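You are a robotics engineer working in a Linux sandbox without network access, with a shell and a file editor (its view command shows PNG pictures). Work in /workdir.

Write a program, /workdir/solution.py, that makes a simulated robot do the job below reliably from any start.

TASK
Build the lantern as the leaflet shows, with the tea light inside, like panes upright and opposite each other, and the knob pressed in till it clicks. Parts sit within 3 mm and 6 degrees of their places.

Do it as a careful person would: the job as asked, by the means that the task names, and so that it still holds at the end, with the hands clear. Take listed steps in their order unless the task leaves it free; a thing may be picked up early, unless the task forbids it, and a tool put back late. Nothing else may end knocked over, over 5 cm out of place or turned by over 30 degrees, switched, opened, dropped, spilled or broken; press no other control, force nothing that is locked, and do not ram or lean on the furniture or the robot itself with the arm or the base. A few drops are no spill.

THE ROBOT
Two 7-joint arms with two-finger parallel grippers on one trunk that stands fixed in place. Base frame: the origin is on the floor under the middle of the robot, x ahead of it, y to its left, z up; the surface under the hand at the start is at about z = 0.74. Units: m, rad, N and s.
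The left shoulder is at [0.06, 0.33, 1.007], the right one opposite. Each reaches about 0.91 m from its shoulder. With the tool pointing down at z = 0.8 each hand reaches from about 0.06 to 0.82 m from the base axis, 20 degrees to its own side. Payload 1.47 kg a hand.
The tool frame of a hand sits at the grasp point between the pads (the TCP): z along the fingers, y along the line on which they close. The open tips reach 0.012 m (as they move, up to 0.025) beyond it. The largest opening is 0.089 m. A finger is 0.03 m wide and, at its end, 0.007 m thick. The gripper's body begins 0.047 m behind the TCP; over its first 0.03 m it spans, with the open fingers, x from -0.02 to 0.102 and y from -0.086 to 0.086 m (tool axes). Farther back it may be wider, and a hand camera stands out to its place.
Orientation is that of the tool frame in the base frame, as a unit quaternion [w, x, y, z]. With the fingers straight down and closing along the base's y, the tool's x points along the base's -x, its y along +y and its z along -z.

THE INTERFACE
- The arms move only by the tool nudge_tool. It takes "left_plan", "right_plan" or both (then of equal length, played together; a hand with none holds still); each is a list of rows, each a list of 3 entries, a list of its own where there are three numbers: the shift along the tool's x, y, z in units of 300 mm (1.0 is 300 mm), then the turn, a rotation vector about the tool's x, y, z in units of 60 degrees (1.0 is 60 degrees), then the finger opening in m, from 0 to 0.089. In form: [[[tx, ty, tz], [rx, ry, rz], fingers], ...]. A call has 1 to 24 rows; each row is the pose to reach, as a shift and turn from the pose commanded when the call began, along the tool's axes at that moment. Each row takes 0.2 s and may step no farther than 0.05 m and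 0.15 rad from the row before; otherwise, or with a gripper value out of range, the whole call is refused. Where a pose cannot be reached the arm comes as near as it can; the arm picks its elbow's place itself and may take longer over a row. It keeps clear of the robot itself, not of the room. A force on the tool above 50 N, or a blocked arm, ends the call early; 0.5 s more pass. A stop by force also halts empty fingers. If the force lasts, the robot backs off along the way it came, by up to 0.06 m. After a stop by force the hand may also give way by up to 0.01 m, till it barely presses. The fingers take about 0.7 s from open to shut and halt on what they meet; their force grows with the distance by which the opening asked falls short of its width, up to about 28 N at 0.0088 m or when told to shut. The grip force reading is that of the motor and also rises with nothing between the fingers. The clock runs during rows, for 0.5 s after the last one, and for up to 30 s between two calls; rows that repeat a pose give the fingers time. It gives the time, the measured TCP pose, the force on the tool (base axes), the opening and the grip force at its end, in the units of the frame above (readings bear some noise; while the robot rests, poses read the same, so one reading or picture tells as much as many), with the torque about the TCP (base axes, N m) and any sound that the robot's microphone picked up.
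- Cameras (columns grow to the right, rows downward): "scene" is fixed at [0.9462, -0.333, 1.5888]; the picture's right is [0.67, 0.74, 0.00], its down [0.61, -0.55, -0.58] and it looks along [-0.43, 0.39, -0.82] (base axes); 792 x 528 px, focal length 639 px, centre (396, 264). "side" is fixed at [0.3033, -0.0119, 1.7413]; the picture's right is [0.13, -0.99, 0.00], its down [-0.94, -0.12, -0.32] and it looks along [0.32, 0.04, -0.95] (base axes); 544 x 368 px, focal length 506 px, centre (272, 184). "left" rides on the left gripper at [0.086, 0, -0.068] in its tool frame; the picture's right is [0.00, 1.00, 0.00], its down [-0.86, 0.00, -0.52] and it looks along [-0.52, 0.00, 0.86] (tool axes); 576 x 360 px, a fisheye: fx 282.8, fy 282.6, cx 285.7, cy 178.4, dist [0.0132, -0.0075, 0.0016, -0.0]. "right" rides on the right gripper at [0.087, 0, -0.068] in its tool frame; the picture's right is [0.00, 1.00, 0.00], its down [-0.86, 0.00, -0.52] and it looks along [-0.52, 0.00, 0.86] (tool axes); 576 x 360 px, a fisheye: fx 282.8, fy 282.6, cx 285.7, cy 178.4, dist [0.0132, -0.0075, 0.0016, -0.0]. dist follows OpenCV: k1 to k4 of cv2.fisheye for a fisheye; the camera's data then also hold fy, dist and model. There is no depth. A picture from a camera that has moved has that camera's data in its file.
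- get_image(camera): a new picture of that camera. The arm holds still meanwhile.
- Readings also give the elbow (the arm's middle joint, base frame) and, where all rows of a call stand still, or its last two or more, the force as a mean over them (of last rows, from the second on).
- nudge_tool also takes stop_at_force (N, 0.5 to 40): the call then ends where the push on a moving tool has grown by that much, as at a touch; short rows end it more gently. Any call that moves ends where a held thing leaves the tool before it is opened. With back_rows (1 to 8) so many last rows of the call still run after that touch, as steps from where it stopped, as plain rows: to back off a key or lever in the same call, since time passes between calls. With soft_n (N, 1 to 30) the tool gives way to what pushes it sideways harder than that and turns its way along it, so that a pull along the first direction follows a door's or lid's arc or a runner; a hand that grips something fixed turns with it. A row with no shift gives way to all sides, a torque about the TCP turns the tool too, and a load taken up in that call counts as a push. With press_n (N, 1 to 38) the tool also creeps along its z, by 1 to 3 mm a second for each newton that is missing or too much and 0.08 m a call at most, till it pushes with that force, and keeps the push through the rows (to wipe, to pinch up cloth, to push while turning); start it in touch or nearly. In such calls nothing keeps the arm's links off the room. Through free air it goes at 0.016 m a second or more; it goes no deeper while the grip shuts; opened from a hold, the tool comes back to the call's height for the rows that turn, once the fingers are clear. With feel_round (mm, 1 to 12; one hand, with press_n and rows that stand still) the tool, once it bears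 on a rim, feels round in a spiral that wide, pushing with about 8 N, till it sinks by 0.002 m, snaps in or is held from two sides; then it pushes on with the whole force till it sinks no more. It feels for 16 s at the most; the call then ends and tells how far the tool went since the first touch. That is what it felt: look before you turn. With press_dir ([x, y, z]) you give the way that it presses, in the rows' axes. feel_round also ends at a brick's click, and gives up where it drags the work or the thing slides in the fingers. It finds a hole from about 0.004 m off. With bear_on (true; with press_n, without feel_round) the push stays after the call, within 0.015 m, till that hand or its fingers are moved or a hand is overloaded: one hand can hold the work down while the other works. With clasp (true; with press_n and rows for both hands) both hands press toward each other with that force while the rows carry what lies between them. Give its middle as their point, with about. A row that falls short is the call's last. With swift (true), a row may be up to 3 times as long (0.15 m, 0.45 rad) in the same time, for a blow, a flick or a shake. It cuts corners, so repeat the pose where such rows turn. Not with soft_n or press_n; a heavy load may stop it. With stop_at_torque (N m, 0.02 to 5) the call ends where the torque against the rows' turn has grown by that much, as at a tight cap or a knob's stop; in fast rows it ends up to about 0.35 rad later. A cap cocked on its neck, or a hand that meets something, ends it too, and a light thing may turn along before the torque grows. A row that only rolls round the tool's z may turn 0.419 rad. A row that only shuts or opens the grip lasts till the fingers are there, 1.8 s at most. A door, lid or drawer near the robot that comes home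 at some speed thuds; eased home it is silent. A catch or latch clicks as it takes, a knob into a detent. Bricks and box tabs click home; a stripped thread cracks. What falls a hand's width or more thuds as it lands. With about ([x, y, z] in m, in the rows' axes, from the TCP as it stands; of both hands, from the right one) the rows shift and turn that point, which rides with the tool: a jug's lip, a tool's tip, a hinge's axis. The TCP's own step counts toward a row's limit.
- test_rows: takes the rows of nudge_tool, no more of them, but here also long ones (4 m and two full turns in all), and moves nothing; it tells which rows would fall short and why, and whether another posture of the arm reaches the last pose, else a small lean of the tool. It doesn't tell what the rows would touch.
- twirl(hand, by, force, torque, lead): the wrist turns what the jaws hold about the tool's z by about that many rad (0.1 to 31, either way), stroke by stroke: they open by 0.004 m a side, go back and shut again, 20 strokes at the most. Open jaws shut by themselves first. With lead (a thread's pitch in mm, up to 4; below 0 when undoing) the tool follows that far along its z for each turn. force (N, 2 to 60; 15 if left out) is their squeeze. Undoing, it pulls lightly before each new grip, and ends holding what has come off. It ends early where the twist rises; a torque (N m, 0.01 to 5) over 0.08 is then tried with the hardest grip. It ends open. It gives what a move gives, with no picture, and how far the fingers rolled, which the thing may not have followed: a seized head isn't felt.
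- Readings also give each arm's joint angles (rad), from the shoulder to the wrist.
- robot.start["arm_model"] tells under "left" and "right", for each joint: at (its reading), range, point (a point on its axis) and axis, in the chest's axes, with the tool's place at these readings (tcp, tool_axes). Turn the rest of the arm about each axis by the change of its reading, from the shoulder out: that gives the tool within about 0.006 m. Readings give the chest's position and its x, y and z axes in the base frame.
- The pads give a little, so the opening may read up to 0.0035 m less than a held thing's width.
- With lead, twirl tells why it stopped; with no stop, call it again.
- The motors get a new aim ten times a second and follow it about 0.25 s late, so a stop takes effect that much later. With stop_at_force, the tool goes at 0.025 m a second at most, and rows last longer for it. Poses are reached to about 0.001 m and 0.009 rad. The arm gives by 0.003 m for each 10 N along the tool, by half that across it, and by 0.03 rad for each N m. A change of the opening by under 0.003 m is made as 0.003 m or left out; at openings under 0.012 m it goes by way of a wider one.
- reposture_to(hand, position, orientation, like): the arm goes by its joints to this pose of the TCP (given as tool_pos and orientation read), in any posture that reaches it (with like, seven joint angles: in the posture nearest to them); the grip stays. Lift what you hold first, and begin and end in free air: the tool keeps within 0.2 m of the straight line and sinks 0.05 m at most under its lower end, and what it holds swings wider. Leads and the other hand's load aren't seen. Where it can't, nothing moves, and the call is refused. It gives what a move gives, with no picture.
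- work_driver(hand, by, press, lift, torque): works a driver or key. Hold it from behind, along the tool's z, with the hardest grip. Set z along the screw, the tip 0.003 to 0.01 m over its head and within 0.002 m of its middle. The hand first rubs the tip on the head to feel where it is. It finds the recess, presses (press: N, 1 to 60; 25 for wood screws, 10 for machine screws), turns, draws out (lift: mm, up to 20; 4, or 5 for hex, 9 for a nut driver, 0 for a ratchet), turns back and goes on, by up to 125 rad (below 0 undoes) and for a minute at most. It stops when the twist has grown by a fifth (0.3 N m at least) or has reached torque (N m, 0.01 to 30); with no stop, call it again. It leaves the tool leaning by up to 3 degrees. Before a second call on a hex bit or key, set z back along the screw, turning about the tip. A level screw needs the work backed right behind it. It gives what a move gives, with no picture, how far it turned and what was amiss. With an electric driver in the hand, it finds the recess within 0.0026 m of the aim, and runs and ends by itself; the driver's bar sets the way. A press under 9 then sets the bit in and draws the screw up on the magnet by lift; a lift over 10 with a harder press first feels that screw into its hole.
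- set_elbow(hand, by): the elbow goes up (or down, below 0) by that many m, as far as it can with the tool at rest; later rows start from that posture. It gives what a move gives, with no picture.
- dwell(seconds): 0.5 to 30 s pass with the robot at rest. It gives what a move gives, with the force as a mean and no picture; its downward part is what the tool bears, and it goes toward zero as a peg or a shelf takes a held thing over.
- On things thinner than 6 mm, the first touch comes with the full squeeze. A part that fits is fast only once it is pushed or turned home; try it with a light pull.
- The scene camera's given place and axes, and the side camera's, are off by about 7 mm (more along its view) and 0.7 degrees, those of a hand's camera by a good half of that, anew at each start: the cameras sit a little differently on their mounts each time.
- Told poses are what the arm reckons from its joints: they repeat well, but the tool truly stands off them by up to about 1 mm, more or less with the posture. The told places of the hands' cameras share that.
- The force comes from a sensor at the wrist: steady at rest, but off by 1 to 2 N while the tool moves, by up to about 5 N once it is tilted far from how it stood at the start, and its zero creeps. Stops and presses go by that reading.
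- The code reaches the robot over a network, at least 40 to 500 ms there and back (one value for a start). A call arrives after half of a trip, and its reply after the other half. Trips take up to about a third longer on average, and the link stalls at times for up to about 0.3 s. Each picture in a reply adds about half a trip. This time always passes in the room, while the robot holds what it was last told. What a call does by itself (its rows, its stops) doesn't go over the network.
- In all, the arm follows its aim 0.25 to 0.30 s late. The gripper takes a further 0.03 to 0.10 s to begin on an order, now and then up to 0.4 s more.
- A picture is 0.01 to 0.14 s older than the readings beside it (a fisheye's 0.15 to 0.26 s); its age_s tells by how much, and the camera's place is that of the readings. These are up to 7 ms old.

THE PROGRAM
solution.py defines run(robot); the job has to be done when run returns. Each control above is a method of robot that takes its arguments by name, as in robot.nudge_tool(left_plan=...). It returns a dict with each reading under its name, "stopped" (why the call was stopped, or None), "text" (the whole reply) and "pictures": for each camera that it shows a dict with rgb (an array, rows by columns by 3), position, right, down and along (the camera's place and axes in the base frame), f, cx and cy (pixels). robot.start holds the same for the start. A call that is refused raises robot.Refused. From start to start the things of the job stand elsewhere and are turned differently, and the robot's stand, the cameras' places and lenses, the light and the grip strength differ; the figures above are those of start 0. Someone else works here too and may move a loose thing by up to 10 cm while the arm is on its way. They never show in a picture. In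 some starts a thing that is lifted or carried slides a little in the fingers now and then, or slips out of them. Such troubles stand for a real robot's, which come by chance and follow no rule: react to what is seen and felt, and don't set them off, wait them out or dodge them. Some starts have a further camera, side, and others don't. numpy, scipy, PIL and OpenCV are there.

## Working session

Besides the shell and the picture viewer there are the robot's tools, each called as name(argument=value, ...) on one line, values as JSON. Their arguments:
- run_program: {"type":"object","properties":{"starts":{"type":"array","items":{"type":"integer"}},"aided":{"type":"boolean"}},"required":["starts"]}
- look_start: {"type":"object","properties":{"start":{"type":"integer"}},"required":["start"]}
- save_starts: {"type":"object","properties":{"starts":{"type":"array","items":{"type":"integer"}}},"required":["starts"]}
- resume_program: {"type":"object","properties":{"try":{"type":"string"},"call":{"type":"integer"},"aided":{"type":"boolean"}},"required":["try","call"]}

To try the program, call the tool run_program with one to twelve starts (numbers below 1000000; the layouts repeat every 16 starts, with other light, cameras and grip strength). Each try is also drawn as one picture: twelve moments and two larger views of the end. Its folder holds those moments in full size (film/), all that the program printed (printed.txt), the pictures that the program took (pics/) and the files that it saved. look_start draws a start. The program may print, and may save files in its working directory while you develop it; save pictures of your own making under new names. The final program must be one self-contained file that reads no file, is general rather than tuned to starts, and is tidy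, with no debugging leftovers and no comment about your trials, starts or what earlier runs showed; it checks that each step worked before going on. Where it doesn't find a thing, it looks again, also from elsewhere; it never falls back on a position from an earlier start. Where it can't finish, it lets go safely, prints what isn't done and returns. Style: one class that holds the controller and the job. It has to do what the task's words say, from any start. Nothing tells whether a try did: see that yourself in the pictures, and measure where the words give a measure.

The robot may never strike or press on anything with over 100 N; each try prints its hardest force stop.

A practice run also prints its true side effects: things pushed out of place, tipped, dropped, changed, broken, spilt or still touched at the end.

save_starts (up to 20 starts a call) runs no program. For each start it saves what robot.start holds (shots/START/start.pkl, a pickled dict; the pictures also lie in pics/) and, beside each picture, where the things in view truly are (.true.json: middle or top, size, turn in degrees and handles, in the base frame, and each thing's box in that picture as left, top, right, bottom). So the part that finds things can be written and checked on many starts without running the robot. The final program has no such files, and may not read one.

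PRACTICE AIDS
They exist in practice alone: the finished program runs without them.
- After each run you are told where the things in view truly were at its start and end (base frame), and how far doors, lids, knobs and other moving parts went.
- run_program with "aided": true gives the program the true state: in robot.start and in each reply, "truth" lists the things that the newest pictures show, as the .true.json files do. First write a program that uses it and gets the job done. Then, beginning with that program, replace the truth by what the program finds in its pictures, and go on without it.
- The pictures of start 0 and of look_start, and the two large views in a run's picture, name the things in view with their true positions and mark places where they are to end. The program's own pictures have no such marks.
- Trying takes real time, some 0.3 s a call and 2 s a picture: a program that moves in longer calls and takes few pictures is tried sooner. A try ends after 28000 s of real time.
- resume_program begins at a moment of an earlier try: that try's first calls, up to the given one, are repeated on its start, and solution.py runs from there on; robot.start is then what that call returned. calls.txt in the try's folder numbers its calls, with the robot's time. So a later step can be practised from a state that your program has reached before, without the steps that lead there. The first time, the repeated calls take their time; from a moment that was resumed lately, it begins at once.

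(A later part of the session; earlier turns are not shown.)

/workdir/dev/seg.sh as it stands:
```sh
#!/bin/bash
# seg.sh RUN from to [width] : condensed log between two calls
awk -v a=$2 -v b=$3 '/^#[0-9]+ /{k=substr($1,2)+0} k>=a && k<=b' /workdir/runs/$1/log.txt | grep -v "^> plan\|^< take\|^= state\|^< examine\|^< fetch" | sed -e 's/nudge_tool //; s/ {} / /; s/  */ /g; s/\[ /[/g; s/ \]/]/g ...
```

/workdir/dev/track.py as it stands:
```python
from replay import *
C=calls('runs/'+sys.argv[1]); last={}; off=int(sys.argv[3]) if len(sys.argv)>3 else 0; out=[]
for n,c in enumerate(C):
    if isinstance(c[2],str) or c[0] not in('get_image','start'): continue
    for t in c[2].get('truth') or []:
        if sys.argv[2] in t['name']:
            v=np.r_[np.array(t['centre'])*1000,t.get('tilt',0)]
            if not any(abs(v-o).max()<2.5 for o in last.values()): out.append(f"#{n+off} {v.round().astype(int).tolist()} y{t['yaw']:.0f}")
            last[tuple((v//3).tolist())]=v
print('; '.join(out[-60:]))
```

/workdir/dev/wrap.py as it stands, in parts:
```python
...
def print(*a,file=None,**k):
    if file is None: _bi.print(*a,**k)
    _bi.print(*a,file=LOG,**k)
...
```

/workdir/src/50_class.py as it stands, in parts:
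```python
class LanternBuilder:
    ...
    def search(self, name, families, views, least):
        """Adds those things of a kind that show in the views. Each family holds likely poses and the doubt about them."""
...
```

```bash
cd /workdir; bash dev/seg.sh 030_start100 414 530 190
```

```text
#414 R p=[369.9 -539.7 1061.1] w=88.8 F=[0.6, 0.2, 0.3] 
#415 L p=[720. 249.3 848.1] w=88.8 F=[0.2, 0.0, 0.8] 
#416 #417 L p=[731.8 270.4 849.9] w=88.8 F=[0.5, 0.3, 0.7] 
#418  fit knob v=2 q=0.91 ERR [-0.21 0.33 -0.] yaw 25.0 tilt 80.0/79
< plan 1.5s ('left', 61, 18, 180, 0, 9, 70)
> take ['knob']
#419 L p=[731.8 270.3 849.9] w=31.9 F=[0.5, 0.2, 0.6] 
#420 L p=[733.6 241.4 816.2] w=31.6 F=[-0.3, 0.5, 1.0] 
#421 L p=[737.6 239. 809.1] w=31.6 F=[-0.3, 0.4, 0.9] 
#422  fit knob v=3 q=0.91 ERR [-0.3 0.5 0.08] yaw 34.2 tilt 79.8/79
#423 L p=[738.3 241.4 798.] w=31.6 F=[-0.5, 0.3, 0.8] 
#424 L {saf5} p=[741.2 244.5 768.6] w=31.6 F=[-0.5, 0.3, 1.0] 
#425 L p=[741.2 244.5 768.7] w=17.3 F=[-0.3, 0.0, 1.0] 
#426 L p=[741.1 244.9 803.9] w=17.3 F=[-0.5, 0.2, 0.5] 
> put ['left', 'knob']
#427 L p=[491. 183.1 952.6] w=17.3 F=[-1.1, -0.6, 0.7] 
#428 R p=[398.4 28.4 1033.9] w=88.8 F=[0.9, 0.0, 0.2] 
#429 #430  fit base+ v=1 q=0.86 ERR [-0.69 2.45 1.12] yaw 0.2 tilt 0.0/0
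 fit base+ v=1 q=0.84 ERR [0.54 1.86 -1.51] yaw 0.2 tilt 0.0/0
 fit roof v=2 q=0.83 ERR [-0.09 1.19 1.12] yaw 0.3 tilt 0.0/0
 fit knob v=2 q=0.68 ERR [-0.81 1.72 1.46] yaw -15.7 tilt 0.6/0
#431 L p=[491. 183.9 934.4] w=17.3 F=[-1.0, -0.3, 0.8] 
> insert ['left', 'knob']
#432 L {saf3} p=[491.1 184.1 931.9] w=17.3 F=[-1.3, -0.7, 0.9] STOP5
#433 L {'press_n': 6.8} p=[491.7 183.7 931.4] w=17.3 F=[-1.9, 0.1, 5.8] 
#434 L {'press_n': 11.8} p=[491.1 184.2 930.6] w=17.3 F=[-1.6, -0.1, 10.0] 
#435 L {'press_n': 2.8} p=[491.2 184. 930.8] w=17.3 F=[-1.4, -0.5, 3.9] 
#436 #437  fit base+ v=1 q=0.88 ERR [-0.07 2.33 1.14] yaw 0.0 tilt 0.0/0
 fit base+ v=1 q=0.85 ERR [0.23 1.68 -1.44] yaw 0.1 tilt 0.1/0
 fit roof v=2 q=0.85 ERR [-0.55 0.97 1.14] yaw -0.1 tilt 0.0/0
 fit knob v=2 q=0.63 ERR [-0.68 0.56 1.76] yaw -15.7 tilt 5.6/0
#438 L {'press_n': 9.8} p=[491.1 183.9 930.7] w=17.3 F=[-1.1, 0.5, 10.7] 
#439 L {'press_n': 14.8} p=[491.5 184. 930.3] w=17.3 F=[-2.6, 0.2, 14.5] 
#440 L {'press_n': 2.8} p=[490.5 184.9 930.6] w=17.3 F=[-1.2, -1.0, 1.7] 
#441 #442  fit base+ v=1 q=0.89 ERR [-0.76 3.05 1.09] yaw 0.2 tilt 0.0/0
 fit base+ v=1 q=0.88 ERR [0.03 1.71 -0.96] yaw 0.2 tilt 0.0/0
 fit roof v=2 q=0.85 ERR [-0.46 1.77 1.09] yaw 0.0 tilt 0.0/0
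 fit knob v=2 q=0.63 ERR [-0.65 -0.01 1.35] yaw -15.8 tilt 6.7/0
#443 L {'press_n': 12.8} p=[491.3 184. 930.4] w=17.3 F=[-2.1, 0.6, 12.8] 
#444 L {'press_n': 17.8} p=[491.3 183.6 930.1] w=17.3 F=[-1.6, 1.5, 17.7] 
#445 L {'press_n': 2.8} p=[490.9 183.9 930.3] w=17.3 F=[-0.5, -1.0, 3.6] 
#446 #447  fit base+ v=1 q=0.88 ERR [-0.51 1.99 1.12] yaw -0.0 tilt 0.0/0
 fit base+ v=1 q=0.86 ERR [0.26 1.91 -1.56] yaw 0.0 tilt 0.1/0
 fit roof v=2 q=0.85 ERR [-0.08 0.69 1.12] yaw -0.1 tilt 0.0/0
 fit knob v=2 q=0.78 ERR [-0.38 0.08 1.32] yaw -15.9 tilt 6.8/0
#448 L {'press_n': 15.8} p=[490.9 184. 930.] w=17.3 F=[-0.9, -0.1, 14.9] 
#449 L {'press_n': 20.8} p=[491.4 183.5 928.6] w=17.3 F=[-1.9, 0.5, 19.3] 
#450 L {'press_n': 2.8} p=[490.4 184.9 929.1] w=17.3 F=[-0.9, -1.2, 1.5] 
#451 #452  fit base+ v=1 q=0.88 ERR [-0.83 3.45 1.25] yaw -0.1 tilt 0.0/0
 fit base+ v=1 q=0.87 ERR [0.45 2.55 -1.11] yaw 0.0 tilt 0.2/0
 fit roof v=2 q=0.87 ERR [-0.56 1.27 1.25] yaw -0.2 tilt 0.0/0
 fit knob v=2 q=0.79 ERR [-0.98 -0.04 2.14] yaw -15.8 tilt 10.4/1
#453 L {'press_n': 18.8} p=[491.9 183.7 928.4] w=17.3 F=[-3.0, 0.5, 17.8] 
#454 L {'press_n': 23.8} p=[491.8 183.3 928.] w=17.5 F=[-1.9, 0.6, 22.8] 
#455 L {'press_n': 2.8} p=[489.8 185.4 928.7] w=17.5 F=[-1.0, -1.6, 1.8] 
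#456 #457  fit base+ v=1 q=0.89 ERR [-1.39 4.21 1.32] yaw -0.1 tilt 0.0/0
 fit base+ v=1 q=0.85 ERR [-1.12 0.9 0.49] yaw -0.1 tilt 0.1/0
 fit roof v=2 q=0.85 ERR [-0.7 1.54 1.32] yaw 0.2 tilt 0.0/0
 fit knob v=2 q=0.55 ERR [-1.13 -1.32 2.17] yaw -15.7 tilt 15.7/2
< insert 5.2s 
#458 L p=[489.9 185.4 935.5] w=17.5 F=[-1.0, -0.6, 0.1] 
#459 #460  fit base+ v=1 q=0.82 ERR [-1.64 4.09 1.45] yaw 0.2 tilt 0.0/0
 fit base+ v=1 q=0.68 ERR [-0.76 1.06 0.28] yaw -0.1 tilt 0.1/0
 fit roof v=2 q=0.26 ERR [-2.06 2.21 -5.55] yaw 0.4 tilt 0.0/0
 fit knob v=2 q=0.62 ERR [-2.25 -2.22 2.32] yaw -15.5 tilt 23.3/2
#461 L p=[485.3 184.4 940.7] w=17.5 F=[-0.4, -0.7, 0.2] 
#462 L p=[486.5 184.1 942.] w=17.5 F=[0.5, -0.3, 4.2] 
#463 L p=[485.6 183.1 941.8] w=17.5 F=[0.0, -0.2, 3.2] 
#464 L p=[485.7 183.8 941.7] w=17.5 F=[-0.6, -0.7, 4.7] 
> insert ['left', 'knob']
#465 L {saf3} p=[485.8 183.5 941.8] w=17.5 F=[-0.9, -0.3, 1.5] STOP3
#466 L {'press_n': 10.7} p=[486. 182.8 941.3] w=17.5 F=[-1.3, -0.4, 9.9] 
#467 L {'press_n': 15.7} p=[485.8 183.2 940.6] w=17.5 F=[-2.2, -1.1, 14.0] 
#468 L {'press_n': 6.7} p=[485.7 184.5 940.8] w=17.5 F=[-1.1, -0.3, 6.1] 
#469 #470  fit base+ v=1 q=0.69 ERR [-0.49 1.77 0.84] yaw -0.5 tilt 0.0/0
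 fit base+ v=1 q=0.63 ERR [-0.05 -0.51 0.04] yaw -0.5 tilt 0.2/0
 fit roof v=2 q=0.02 ERR [-6.41 -13.49 -6.16] yaw 2.6 tilt 0.0/7
 fit knob v=2 q=0.43 ERR [-3.49 -2. -0.42] yaw -17.2 tilt 3.6/29
< insert 1.0s 
#471 L p=[484.8 184.6 943.7] w=17.5 F=[-0.7, -0.4, 0.7] 
#472 #473  fit base+ v=1 q=0.70 ERR [-0.68 1.84 0.74] yaw -0.5 tilt 0.0/0
 fit base+ v=1 q=0.64 ERR [0.01 -0.58 -0.11] yaw -0.7 tilt 0.2/0
 fit roof v=2 q=0.01 ERR [-5.57 -14.36 -5.26] yaw 2.7 tilt 0.0/0
 fit knob v=2 q=0.49 ERR [-3.51 -1.8 -0.62] yaw -16.9 tilt 4.7/30
#474 L p=[487.6 183.7 941.7] w=17.3 F=[-1.4, -0.5, 6.2] 
#475 L p=[486.9 182.6 941.7] w=17.3 F=[-1.8, -0.7, 8.9] 
#476 L p=[486.8 182.7 941.8] w=17.3 F=[-1.4, -0.9, 9.8] 
#477 L p=[487.3 182.8 941.6] w=17.3 F=[-2.3, -1.4, 12.5] 
> insert ['left', 'knob']
#478 L {saf3} p=[486.9 183.8 926.6] w=17.3 F=[-1.8, -0.7, 5.0] 
#479 L {'press_n': 18.5} p=[487. 182.5 924.6] w=17.3 F=[-4.2, -1.9, 17.6] 
#480 L {'press_n': 23.5} p=[486.8 182.6 924.4] w=17.3 F=[-4.3, -2.9, 22.5] 
#481 L {'press_n': 14.5} p=[487.4 184.6 924.9] w=17.3 F=[-2.6, -2.3, 13.7] 
#482 #483  fit base+ v=1 q=0.23 ERR [-0.7 1.06 3.4] yaw 0.5 tilt 0.0/0
 fit base+ v=1 q=0.39 ERR [4.01 4.27 2.5] yaw -0.6 tilt 0.4/0
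Setback: the lantern is not where it was seen.
> survey []
#484 L p=[486.7 187.1 949.9] w=17.3 F=[-0.6, -0.2, 0.6] 
#485 R p=[369.9 -539.7 1059.9] w=88.8 F=[0.9, -0.1, 0.1] 
#486 R p=[551.1 46.2 1006.2] w=88.8 F=[0.9, -0.2, 0.1] 
#487 #488 R p=[422. 84.8 952.2] w=88.8 F=[0.9, -0.1, 0.1] 
#489 #490 R p=[373.6 133.3 1110.2] w=88.8 F=[0.8, 0.0, 0.1] 
#491 R p=[317. 177.2 1023.7] w=88.8 F=[0.8, 0.1, 0.3] 
#492 R p=[315.9 177.2 1017.] w=88.8 F=[0.8, 0.0, 0.2] 
#493 #494 R p=[374.7 214.4 952.7] w=88.8 F=[0.8, 0.0, 0.0] 
#495 #496 R p=[455.3 84.6 1161.1] w=88.8 F=[0.8, -0.1, 0.1] 
#497 R p=[551.3 46.3 1007.6] w=88.8 F=[0.9, -0.3, 0.2] 
#498 > find_lantern []
 fit base+ v=5 q=0.57 ERR [0.87 0.99 -0.57] yaw 0.1 tilt 0.2/0
< find_lantern 1.2s 
> take_stock []
< survey 5.7s 
> put ['left', 'knob']
#499 R p=[368.8 -539.6 1059.9] w=88.8 F=[0.8, 0.0, 0.1] 
#500 L p=[489.8 181.7 955.] w=17.3 F=[-1.0, -0.2, 0.7] 
#501 R p=[399.3 32.2 1033.3] w=88.8 F=[1.0, 0.0, 0.0] 
#502 #503  fit base+ v=1 q=0.73 ERR [0.5 2.24 0.73] yaw -0.4 tilt 0.0/0
 fit base+ v=1 q=0.63 ERR [1.53 2.37 -1.57] yaw -0.2 tilt 0.2/0
 fit roof v=2 q=0.00 ERR [-12.38 -26.92 -5.27] yaw 4.8 tilt 0.0/0
 fit knob v=2 q=0.34 ERR [-4.09 -2.33 -6.16] yaw 32.8 tilt 14.5/80
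#504 L p=[489.3 183.6 932.7] w=17.3 F=[-1.2, -0.7, 0.8] 
> insert ['left', 'knob']
#505 L {saf3} p=[488.8 183.1 923.7] w=17.3 F=[-1.1, -0.6, 1.0] STOP9
#506 L {'press_n': 6.8} p=[488.7 182.1 921.9] w=17.3 F=[-1.8, -0.7, 5.1] 
#507 L {'press_n': 11.8} p=[488.7 182.3 921.] w=17.3 F=[-2.4, -0.7, 10.8] 
#508 L {'press_n': 2.8} p=[489. 184.6 921.6] w=17.3 F=[-1.1, -1.6, 3.9] 
#509 #510  fit base+ v=1 q=0.75 ERR [0.06 5. 1.16] yaw -0.2 tilt 0.0/0
 fit base+ v=1 q=0.64 ERR [0.77 3.18 -0.17] yaw -0.1 tilt 0.3/0
 fit roof v=2 q=0.04 ERR [-11.68 -27.01 -5.84] yaw 7.3 tilt 0.0/0
 fit knob v=2 q=0.47 ERR [-5.73 -2.88 -5.98] yaw -41.2 tilt 1.4/73
< insert 1.1s 
#511 L p=[489.2 184.9 921.4] w=27.1 F=[-0.6, -1.4, 3.8] ['heard: thud']
#512 L p=[513.5 212.6 936.6] w=27.1 F=[-1.0, -1.0, 1.1] 
#513 #514  fit base+ v=1 q=0.66 ERR [0.4 3.55 1.45] yaw -0.3 tilt 0.0/0
 fit base+ v=1 q=0.59 ERR [0.45 1.67 -0.66] yaw 0.1 tilt 0.3/0
 fit knob v=2 q=0.07 ERR [-20.93 23.38 151.23] yaw 17.7 tilt 1.3/79
 fit post v=2 q=0.90 ERR [0.48 2.81 1.88] yaw -0.3 tilt 0.3/0
< put 3.8s 
> fetch ['knob']
> examine ['knob']
#515 R p=[368. -539.7 1061.] w=88.8 F=[0.9, -0.2, 0.1] 
#516 L p=[491.1 197.4 1013.4] w=88.8 F=[-0.3, 0.1, 1.3] 
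#517 #518 L p=[494.9 166.7 1015.1] w=88.8 F=[-0.6, -0.4, 1.4] 
#519 #520 L p=[487.1 189.5 1015.4] w=88.8 F=[-0.5, -0.3, 1.1] 
#521 #522 L p=[461.9 185.9 1016.1] w=88.8 F=[0.2, 0.2, 0.9] 
#523  fit knob v=4 q=0.07 ERR [-23.18 26.89 155.4] yaw 20.4 tilt 11.4/79
Setback: the knob is not where it was seen.
> survey []
#524 L p=[369.7 539.8 1060.7] w=88.8 F=[-0.4, 0.1, 1.2] 
#525 L p=[552.4 303.7 1007.4] w=88.8 F=[-0.5, -0.1, 1.5] 
#526 #527 L p=[576.8 136.3 952.6] w=88.8 F=[-1.0, -0.2, 1.4] 
#528 #529 L p=[458.2 67.3 952.4] w=88.8 F=[-0.5, -0.2, 1.3] 
#530 
```

```bash
cd /workdir; bash dev/seg.sh 030_start96 702 800 170; python dev/track.py 030_start96 "brass knob" | cut -c1-150 | head -50
```

```text
#702 R p=[449.1 -430.5 1044.] w=88.9 F=[1.4, 0.0, -0.3] 
#703 R p=[370. -540.2 1059.6] w=88.9 F=[1.5, -0.1, 0.1] 
#704 L p=[723.4 451.4 845.9] w=88.9 F=[0.5, 0.5, -0.1] 
#705 #706 L p=[735.4 429.6 849.3] w=88.9 F=[0.4, 0.4, -0.1] 
#707  fit knob v=2 q=0.95 ERR [-0.17 -0.3 -0.36] yaw 6.3 tilt 80.7/79
< plan 1.5s 
> detours ['knob']
< plan 2.2s ('right', 56, 18, 300, 0, 1, 80)
< plan 2.0s ('left', 56, 18, 45, 0, 1, 80)
< plan 1.9s ('left', 56, 18, 45, 0, 1, 80)
< plan 1.9s ('left', 56, 18, 45, 0, 1, 80)
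< plan 1.8s ('right', 57, 18, 105, 0, 1, 80)
< plan 1.8s ('right', 57, 18, 105, 0, 1, 80)
< plan 1.8s ('left', 56, 18, 240, 0, 1, 80)
< plan 1.8s ('left', 56, 18, 240, 0, 1, 80)
< plan 1.9s ('right', 56, 18, 300, 0, 1, 80)
< plan 1.7s ('right', 56, 18, 300, 0, 1, 80)
< detours 18.9s 
< plan 10.7s ('left', 110, 18, 0, 0, 19, 19)
> take ['knob']
#708 L p=[735.4 429.6 849.3] w=31.9 F=[0.5, 0.5, -0.3] 
#709 L p=[721. 437.2 807.8] w=31.9 F=[0.5, 0.3, -0.4] 
#710  fit knob v=3 q=0.94 ERR [-0.11 -0.3 -0.47] yaw 33.7 tilt 79.9/79
#711 L p=[724.4 437.9 798.3] w=31.9 F=[0.3, 0.4, -0.4] 
#712 L {saf5} p=[733.7 438.5 770.3] w=31.5 F=[0.4, 0.2, -0.5] 
#713 L p=[733.6 438.8 770.4] w=17.5 F=[0.2, 0.4, -0.1] 
#714 L p=[733.9 439. 805.7] w=17.5 F=[0.4, 0.3, -0.8] 
> set_down ['left']
#715 L p=[423.8 149.2 798.3] w=17.5 F=[0.5, 0.2, -0.4] 
#716 L p=[423.9 148.9 792.3] w=17.5 F=[0.5, 0.3, -0.5] 
#717 L p=[425.4 148.1 793.6] w=5.3 F=[0.0, 0.5, 2.7] stopped in row 4 (left hand): the held thing left the tool; the commanded pose is now the 
Setback: the knob slipped out of the fingers.
> survey []
#718 L p=[425.4 148.1 793.6] w=12.9 F=[0.4, 0.3, -0.1] 
#719 L p=[421.5 135.1 840.8] w=12.9 F=[0.5, 0.1, -0.4] 
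#720 L p=[370.1 539.8 1060.2] w=12.9 F=[0.2, 0.3, -0.5] 
#721 L p=[514.9 173.4 1036.9] w=88.5 F=[0.4, 0.5, -0.4] 
#722 #723 L p=[414.7 67.7 953.5] w=88.5 F=[0.6, 0.4, -0.3] 
#724 #725 L p=[326.5 173.6 952.5] w=88.5 F=[0.3, 0.5, -0.4] 
#726 #727 L p=[378. 238.7 953.6] w=88.5 F=[0.4, 0.2, -0.2] 
#728 L p=[414.9 279.5 952.3] w=88.5 F=[0.4, 0.5, -0.4] 
#729 #730 L p=[549.7 270.1 1007.] w=88.5 F=[0.5, 0.5, -0.2] 
#731 > find_lantern []
 fit base+ v=5 q=0.76 ERR [-0.09 -0.13 -1.21] yaw -0.6 tilt 0.5/0
< find_lantern 1.3s 
 fit post block v=4 q=0.83 ERR [-0.66 0.06 -0.83] yaw 0.9 tilt 1.1/0
> take_stock []
 fit knob v=5 q=0.91 ERR [-0.29 -0.14 -0.64] yaw 17.9 tilt 178.9/180
< survey 6.4s 
> fetch ['knob']
> examine ['knob']
#732 L p=[440. 152.6 858.3] w=88.5 F=[0.7, 0.6, -0.2] 
#733 #734 L p=[419.6 165.9 857.9] w=88.5 F=[0.4, 0.3, -0.5] 
#735 #736 L p=[426.5 126. 864.8] w=88.5 F=[0.6, 0.3, -0.1] 
#737 L p=[425.5 126.9 857.2] w=88.5 F=[0.7, 0.4, 0.0] 
#738 #739 L p=[404.6 139.5 857.2] w=88.5 F=[0.6, 0.5, -0.4] 
#740  fit knob v=4 q=0.91 ERR [-0.29 -0.42 -0.55] yaw 20.4 tilt 179.9/180
< plan 0.4s 
> detours ['knob']
< plan 1.6s 
< plan 1.8s ('left', 70, 18, 225, 0, 19, 60)
< plan 1.7s ('left', 57, 18, 30, 0, 1, 80)
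< plan 1.8s ('right', 74, 18, 300, 0, 19, 60)
< plan 1.6s 
< plan 1.6s 
< plan 1.5s 
< plan 1.5s 
< plan 1.5s 
< plan 1.5s 
< detours 16.2s 
< plan 7.1s ('right', 1419, 18, 0, 0, 0, 0)
> take ['knob']
#741 R p=[370. -540.2 1059.5] w=31.5 F=[1.2, -0.3, -0.3] 
#742 L p=[419.3 479.8 1016.3] w=88.5 F=[0.7, 0.5, -0.5] 
#743 L p=[368.6 540. 1059.9] w=88.5 F=[0.7, 0.5, -0.3] 
#744 R p=[524.5 -29.4 969.6] w=31.5 F=[0.8, -0.1, 0.1] 
#745 R p=[422.7 145.8 807.3] w=31.5 F=[1.0, -0.1, 0.0] 
#746  fit knob v=5 q=0.80 ERR [-0.27 -0.41 -0.52] yaw 20.4 tilt 180.0/180
#747 R p=[421.5 145.8 797.5] w=31.5 F=[1.3, -0.1, -0.1] 
#748 R {saf5} p=[422.9 145.7 767.7] w=31.5 F=[1.3, -0.1, -0.1] 
#749 R p=[422.8 145.6 767.9] w=17.5 F=[1.2, -0.2, 0.0] 
#750 R p=[422.7 145.7 802.6] w=17.5 F=[1.7, -0.2, -0.5] 
> set_down ['right']
#751 R p=[429.7 165.1 795.9] w=17.5 F=[1.1, -0.1, -0.1] 
#752 R p=[430.2 164.9 789.5] w=17.5 F=[1.4, 0.0, -0.5] 
#753 R {saf4} p=[431.1 165.2 768.2] w=17.5 F=[1.3, 0.5, 0.1] STOP20
#754 R p=[431.1 165.2 768.2] w=27.4 F=[1.1, 0.3, 0.1] 
#755 R p=[430.2 164.9 807.8] w=27.7 F=[1.2, 0.0, -0.4] 
< set_down 0.1s 
> fetch ['knob']
> examine ['knob']
#756 R p=[499.7 -410.2 1041.5] w=27.7 F=[1.2, 0.3, -0.2] 
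#757 R p=[370.2 -540.5 1059.2] w=27.7 F=[1.3, -0.1, -0.5] 
#758 L p=[445.5 177.2 858.7] w=88.5 F=[0.8, 0.6, -0.3] 
#759 #760 L p=[421.2 182.3 858.3] w=88.5 F=[0.7, 0.5, -0.7] 
#761 #762 L p=[428.1 170.3 860.6] w=88.5 F=[0.6, 0.2, -0.5] 
#763 L p=[427.8 170.6 860.4] w=88.5 F=[0.4, 0.4, -0.4] 
#764 #765 L p=[412.7 159. 858.9] w=88.5 F=[0.6, 0.4, -0.7] 
#766  fit knob v=4 q=0.89 ERR [-0.33 -0.21 -0.54] yaw 19.8 tilt 179.6/180
< plan 0.4s 
> detours ['knob']
< plan 1.6s 
< plan 1.7s 
< plan 1.4s 
< plan 1.6s 
< plan 1.7s 
< plan 1.8s 
< plan 1.8s 
< plan 1.6s 
< plan 1.7s 
< plan 1.6s 
< detours 16.7s 
< plan 7.2s ('left', 1418, 18, 0, 0, 0, 0)
> take ['knob']
#767 L p=[412.7 159. 858.8] w=32.3 F=[0.4, 0.6, -0.6] 
#768 L p=[430.9 164.2 807.7] w=32.3 F=[0.5, 0.5, -0.5] 
#769  fit knob v=5 q=0.90 ERR [-0.42 -0.28 -0.54] yaw 18.5 tilt 179.7/180
#770 L p=[430.3 164.4 797.] w=32.3 F=[0.6, 0.7, -0.4] 
#771 L {saf5} p=[430.7 164.6 767.6] w=32.3 F=[0.6, 0.4, -0.5] 
#772 L p=[430.7 164.5 767.8] w=17.5 F=[0.4, 0.5, -0.2] 
#773 L p=[430.6 164.9 802.7] w=17.5 F=[0.8, 0.3, -1.0] 
> set_down ['left']
#774 L p=[429.8 165.2 795.6] w=17.5 F=[0.6, 0.3, -0.9] 
#775 L p=[430.9 164.5 789.9] w=17.5 F=[0.6, 0.3, -1.0] 
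#776 L p=[429.2 164.1 789.8] w=17.5 F=[0.6, 0.4, -0.9] 
#777 L p=[430.3 165.1 789.8] w=17.5 F=[0.4, 0.3, -0.8] 
#778 L {saf4} p=[430.7 165.4 768.] w=17.5 F=[0.6, 0.3, -0.6] STOP19
#779 L p=[430.7 165.4 768.] w=27.7 F=[0.7, 0.3, -0.6] 
#780 L p=[429.8 165.9 808.] w=27.7 F=[0.5, 0.2, -0.8] 
< set_down 0.1s 
> fetch ['knob']
> examine ['knob']
#781 L p=[426.1 169. 860.1] w=88.9 F=[0.6, 0.5, -0.6] 
#782 #783 L p=[415.7 152.9 858.3] w=88.9 F=[0.7, 0.4, -0.8] 
#784 #785 L p=[435.2 181.6 856.4] w=88.9 F=[0.4, 0.4, -0.6] 
#786 L p=[440.1 182.1 858.6] w=88.9 F=[0.5, 0.4, -0.6] 
#787 #788 L p=[415.9 178.2 858.5] w=88.9 F=[0.6, 0.3, -0.8] 
#789  fit knob v=4 q=0.90 ERR [-0.8 -0.56 -0.58] yaw 14.9 tilt 179.5/180
< plan 0.4s 
> detours ['knob']
< plan 1.7s 
< plan 1.7s 
< plan 1.6s 
< plan 1.6s 
< plan 1.7s 
< plan 1.7s 
< plan 1.6s 
< plan 1.6s 
< plan 1.8s 
< plan 1.6s 
< detours 16.7s 
< plan 7.1s ('left', 1419, 18, 0, 0, 0, 0)
> take ['knob']
#790 L p=[416. 178.3 858.5] w=31.9 F=[0.5, 0.4, -0.9] 
#791 L p=[430.6 165.4 807.1] w=31.9 F=[0.5, 0.6, -0.9] 
#792  fit knob v=5 q=0.89 ERR [-0.8 -0.6 -0.53] yaw 14.3 tilt 179.2/180
#793 L p=[429.7 165.6 797.4] w=31.9 F=[0.6, 0.5, -0.6] 
#794 L {saf5} p=[430. 165. 767.9] w=31.9 F=[0.6, 0.4, -0.7] 
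#795 L p=[430. 165. 768.] w=17.5 F=[0.6, 0.6, -0.4] 
#796 L p=[430. 164.8 802.9] w=17.5 F=[0.6, 0.7, -1.2] 
> set_down ['left']
#797 L p=[429.9 164.7 796.4] w=17.5 F=[0.5, 0.5, -1.1] 
#798 L p=[429.9 164.8 789.8] w=17.5 F=[0.6, 1.0, -1.0] 
#799 L p=[430. 163.8 789.9] w=17.5 F=[0.5, 0.8, -1.0] 
#800 L p=[429.1 165.4 790.] w=17.5 F=[0.7, 0.7, -1.2] 
#0 [751, 442, 747, 79] y65; #722 [423, 146, 755, 180] y-123; #759 [431, 165, 755, 180] y-122; #1223 [460, 168, 747, 79] y127; #1247 [593, 36, 934, 2] 
```

```bash
cd /workdir/dev; cat kn.py; cat replay.py | head -80; python kn.py 030_start100:430 030_start100:437 030_start100:452 030_start100:457
```

```text
# kn.py RUN:n ... : the knob's fit in both views
from replay import *
ims=[]
for a in sys.argv[1:]:
    r,n=a.split(':'); d='/workdir/runs/'+r
    FF=[f for f in fits_of(d) if f['n']==int(n) and f['kinds']==['knob']]; F=max(FF,key=lambda f:f['q']-0.1*(f is not FF[0]))
    g,s,vs=scene_of(d,F); print(a,len(vs),round(F['q'],2),'moved',(F['after'][0]-FF[0]['before'][0])[:3,3])
    for t,p in zip(g,F['after']): t.pose=p
    roof=[t for t in s if t.kind=='roof']; s=[t for t in s if t.kind!='roof']
    ims+=[fitpic(v,g+roof,s,sc,200,c) for v,sc in zip(vs*2,(3.5,7)) for c in (0,1)]
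mont(ims,4)
from t_common import *
def calls(d):
    out=[]
    with open(d+'/calls.pkl','rb') as f:
        while True:
            try: out.append(pickle.load(f))
            except EOFError: return out
class Fake:
    Refused=ValueError
    def __init__(s,start): s.start=start
    def get_image(s,camera): return s.pic
def views_of(d,mount=None,only=None):
    C=calls(d); fk=Fake(C[0][2]); b=LanternBuilder(fk); V={}
    if mount: b.mount=mount
    for n,(name,kw,r) in enumerate(C):
        if isinstance(r,str): continue
        if name=='get_image':
            if only is not None and n not in only: continue
            fk.pic=r; v=b.look(kw['camera']); v.rgb=r['pictures'][kw['camera']]['rgb']; v.n=n; v.truth=r.get('truth'); v.tool=b.tool(kw['camera']); V[n]=v
        elif 'left_tool_pos' in r: b.reading=r
    return b,V
def truth_of(s):
    import json
    T=[]
    for f in glob.glob(f'/workdir/shots/{s%16}/pics/*.true.json'):
        j=json.load(open(f)); T+= j if isinstance(j,list) else j.get('things',j.get('truth'))
    return from_truth(T)
def calibrated(d,only=None):
    C=calls(d); N=[n for n,c in enumerate(C) if c[0]=='get_image'][:20]
    fx=d+'/mount.pkl'
    if not os.path.exists(fx):
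        b,V=views_of(d,only=N[10:]); T=from_truth([t for v in V.values() for t in v.truth or []]) or truth_of(int(d.split('start')[-1])); base=[t for t in T if t.kind=='base'][0]; m={}
        for h in HANDS:
            m[h]=np.eye(4); fit([base],[],[v for v in V.values() if v.hand==h],(8,8,0.3,0.1,0.1,4),(14,9,5,3,2,2),mount=m[h])
        pickle.dump(m,open(fx,'wb'))
    return views_of(d,pickle.load(open(fx,'rb')),only)
def fits_of(d):
    out=[]
    with open(d+'/fits.pkl','rb') as f:
        while True:
            try: out.append(pickle.load(f))
            except EOFError: return out
def scene_of(d,F,V=None):
    V=V or views_of(d,only=[n for n,_ in F['views']])[1]; vs=[]
    for n,p in F['views']: v=Record(**vars(V[n])); v.pose=p; vs.append(v)
    mk=lambda k,p:Record(kind=k,shape=shape_of(k,p),pose=p)
    return [mk(k,p) for k,p in zip(F['kinds'],F['before'])],[mk(k,p) for k,p in F['scenery']],vs
def fitpic(v,group,scenery,sc=4,r=300,cls=False):
    im=cv2.resize(classpic(v) if cls else (255*(v.rgb[:,:,::-1]/255.)**0.7).astype(np.uint8),None,fx=sc,fy=sc,interpolation=cv2.INTER_CUBIC)
    for t in group:
        P,N,Cc=expected_edges(v,t,group+scenery)
        if len(P)<2: continue
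        px=project(v,P); off,lk,_=trace_edges(v,px,N,Cc,4)
        for u,n,o,l in zip(px,N,off,lk):
            f=lambda x:tuple(np.round((x+0.5)*sc-0.5).astype(int).tolist())
            if l>0.3: cv2.line(im,f(u),f(u+o*n),(0,255,255),1)
            cv2.circle(im,f(u),2,(255,255,0) if l>0.3 else (255,0,255),-1)
    c=project(v,moved(group[0].pose,group[0].shape.middle))*sc
    return cv2.getRectSubPix(im,(2*r,2*r),tuple(map(float,c)))
def state_of(d,n='end'):
    b=LanternBuilder.__new__(LanternBuilder); b.__dict__.update(pickle.load(open(f'/workdir/runs/{d}/state_{n}.pkl','rb')))
    for t in b.things: t.shape=shape_of(t.kind,t.pose); t.doubt=ANY_WAY if t.doubt==ANY_WAY else t.doubt; t.__dict__.setdefault('snags',0)
    b.__dict__.setdefault('setbacks',[0]*13); b.__dict__.setdefault('homes',[])
    return b
030_start100:430 2 0.68 moved [-0.47  1.8   1.63]
030_start100:437 2 0.63 moved [-0.38 -1.74  0.23]
030_start100:452 2 0.79 moved [-0.49 -0.58  0.11]
030_start100:457 2 0.55 moved [-1.12 -1.37  0.62]
```

View /workdir/view/a.png

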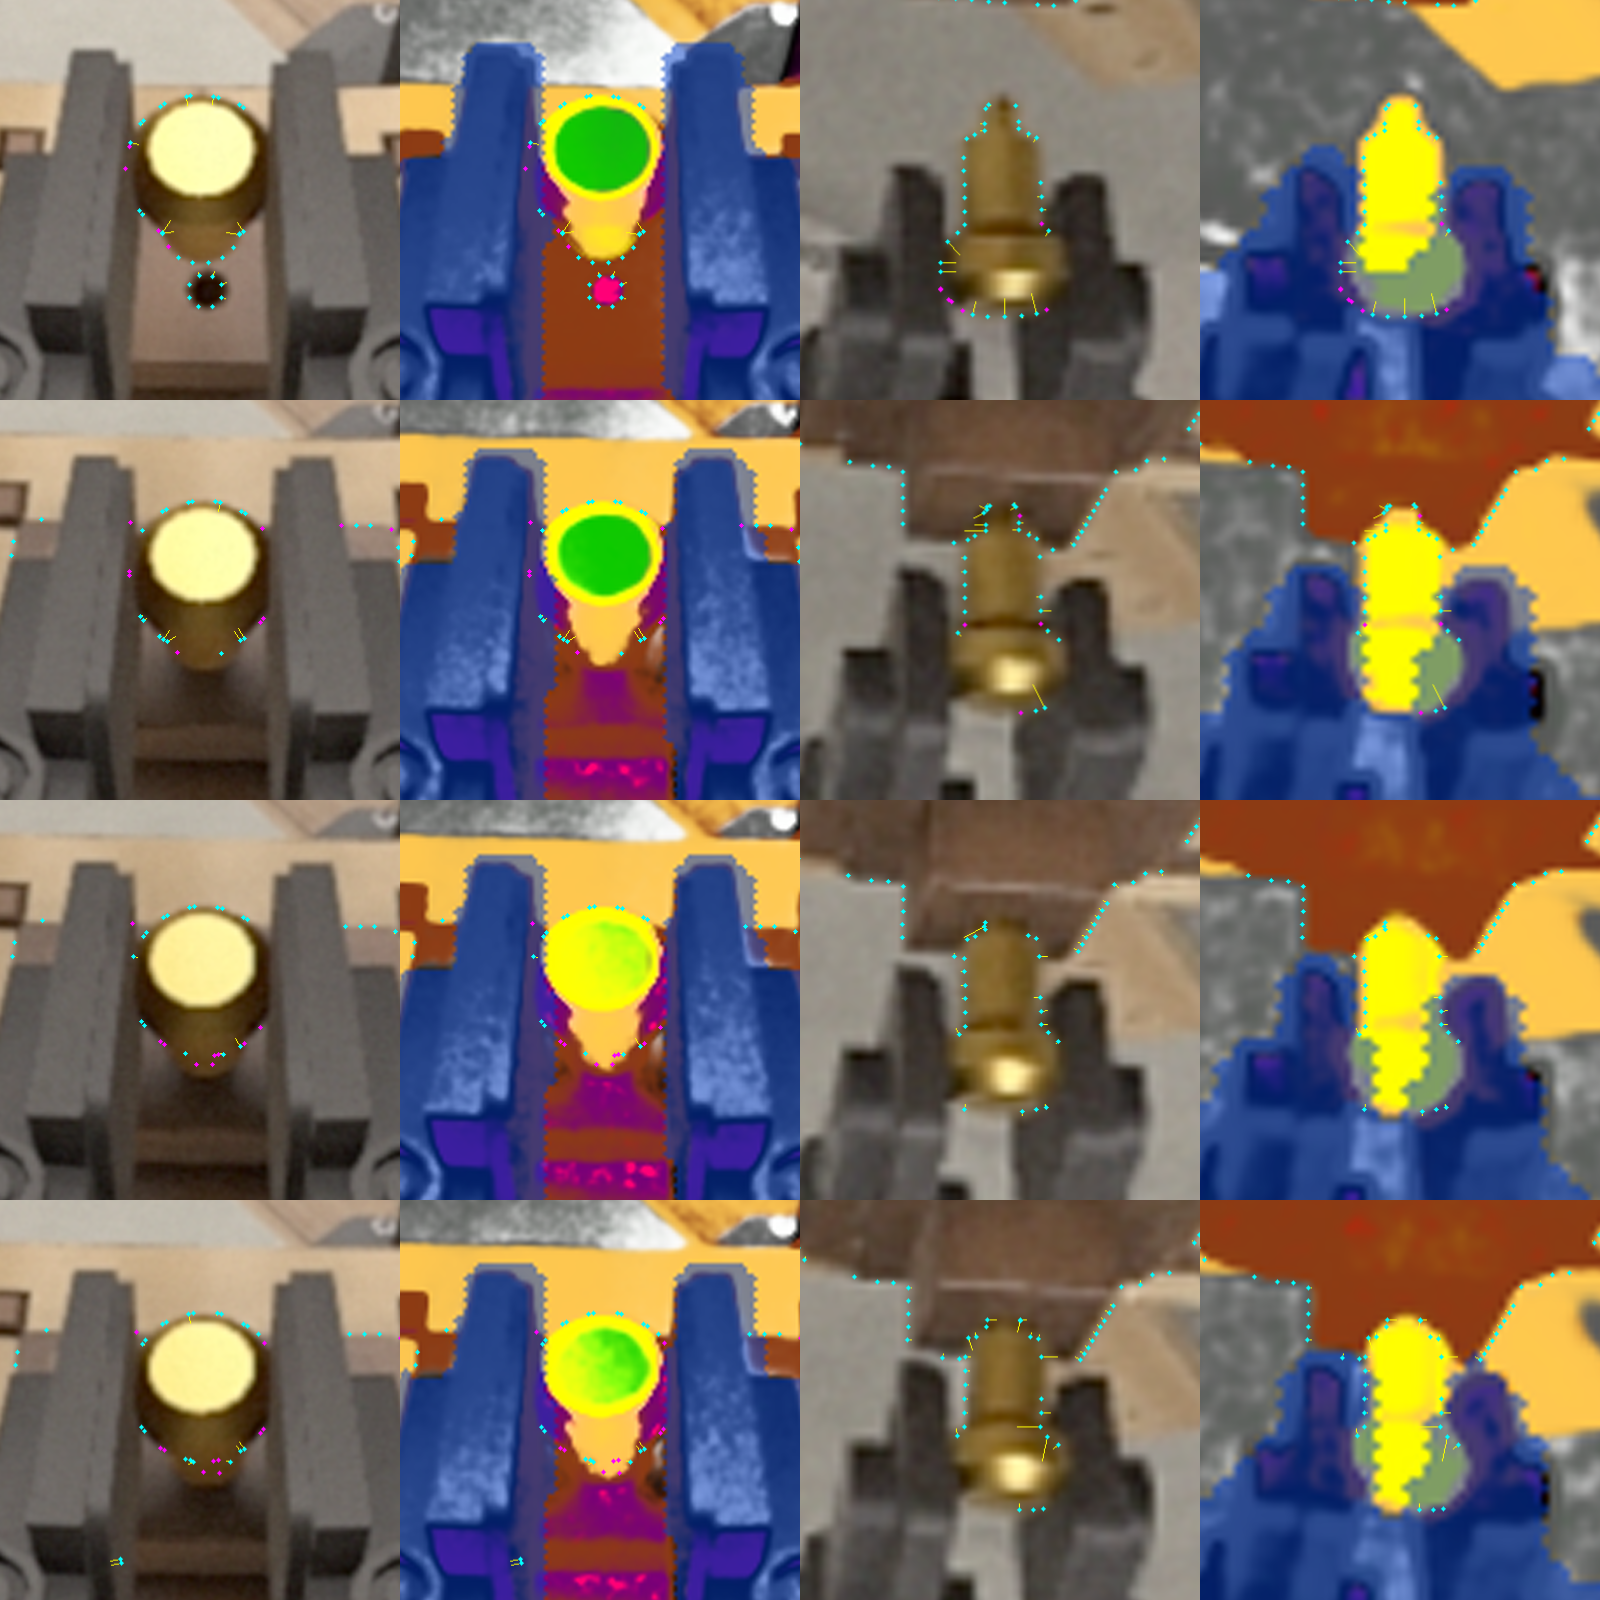

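```bash
cd /workdir/dev; cat track.py; cat > knobstat.py <<'E'
from replay import *
import re,sys
for d in sorted(glob.glob('/workdir/runs/0*')):
    if int(d.split('/')[-1][:3])<int(sys.argv[1]) or not os.path.exists(d+'/log.txt'): continue
    L=open(d+'/log.txt').read().split('\n'); out=[]; on=False
    if not any(l.startswith('> insert') and 'knob' in l for l in L): continue
    for l in L:
        if l.startswith('> insert') and 'knob' in l: on=True; z0=None; s=''; f=None; continue
        if on and l.startswith('< insert'): on=False; out.append(s+' => '+l.split('s',2)[-1].strip()[-6:]); continue
        if not on: continue
        m=re.match(r'#(\d+) .*p=\[\s*([-\d.]+)\s+([-\d.]+)\s+([-\d.]+)\s*\] w=([\d.]+) F=\[([^\]]*)\]',l)
        if m:
            z=float(m[4]); F=eval(m[6])[2]
            if z0 is None: z0=z; s='#%s'%m[1]; continue
            p=re.search(r"'press_n': ([\d.]+)",l)
            if 'snap' in l: s+=' CLICK%.0f'%float(p[1]) if p else ' CLICK'
            if p and F>6 : f=float(p[1])
            elif p and f: s+=' | %.0fN %.1f'%(f,z0-z); f=None
        m=re.match(r'\s*fit knob .*q=([\d.]+).*ERR \[([^\]]*)\].*tilt ([\d.]+)/(\d+)',l)
        if m and not s.endswith(')'): s+=' (t%.0f/%s)'%(float(m[3]),m[4])
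    print(d.split('/')[-1],'; '.join(out)[:330])
E
python knobstat.py 12
```

```text
from replay import *
C=calls('runs/'+sys.argv[1]); last={}; off=int(sys.argv[3]) if len(sys.argv)>3 else 0; out=[]
for n,c in enumerate(C):
    if isinstance(c[2],str) or c[0] not in('get_image','start'): continue
    for t in c[2].get('truth') or []:
        if sys.argv[2] in t['name']:
            v=np.r_[np.array(t['centre'])*1000,t.get('tilt',0)]
            if not any(abs(v-o).max()<2.5 for o in last.values()): out.append(f"#{n+off} {v.round().astype(int).tolist()} y{t['yaw']:.0f}")
            last[tuple((v//3).tolist())]=v
print('; '.join(out[-60:]))
028_start83 #557 | 11N 0.2 (t2/2) | 14N 1.3 (t1/2) => 
028_start91 #632 | 11N 1.2 (t0/1) | 14N 2.1 (t4/1) | 17N 2.8 (t2/1) => ; #656 | 11N 0.1 (t4/3) | 14N 0.0 (t7/3) => ; #676 | 11N 0.0 (t2/3) => ; #686 | 11N -0.3 (t2/4) => ; #698 | 11N 0.0 (t4/2) => ; #708 | 11N 0.2 (t1/4) => ; #718 | 11N 0.0 (t1/2) => ; #728 | 11N -0.1 (t10/1) => ; #740 | 11N 0.3 (t0/13) => ; #751 | 11N 1.0 (t3/4) => ; #776 
029_start85 #900 | 9N -0.5 (t0/2) => ; #1060 | 9N 1.6 (t4/3) | 12N 1.7 (t8/3) | 15N 2.8 (t9/3) | 18N 3.4 (t6/3) => 
029_start87 #703 (t6/2) | 10N 1.7 (t4/2) => 
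029_start90 #580 | 11N 2.1 (t0/0) => 
030_start100 #432 | 12N 1.1 (t6/0) | 15N 1.3 (t7/0) | 18N 1.6 (t7/0) | 21N 2.8 (t10/1) | 24N 3.2 (t16/2) => ; #465 (t4/29) => ; #505 | 12N 2.1 (t1/73) => 
030_start101 #552 | 11N 1.2 (t1/0) | 14N 1.9 (t1/0) | 17N 2.2 (t2/0) | 20N 2.7 (t2/1) => 
030_start102 #495 | 11N 1.1 (t1/1) | 14N 1.1 (t0/1) => 
030_start105 #510 | 11N 1.0 (t2/3) | 14N 1.4 (t2/3) | 17N 1.7 (t1/3) | 20N 2.9 (t4/3) | 23N 3.2 (t5/3) CLICK26 | 26N 6.6 (t7/4) => True
030_start96 #1254 | 8N 1.8 (t0/1) CLICK11 | 11N 4.7 (t10/1) => True
```

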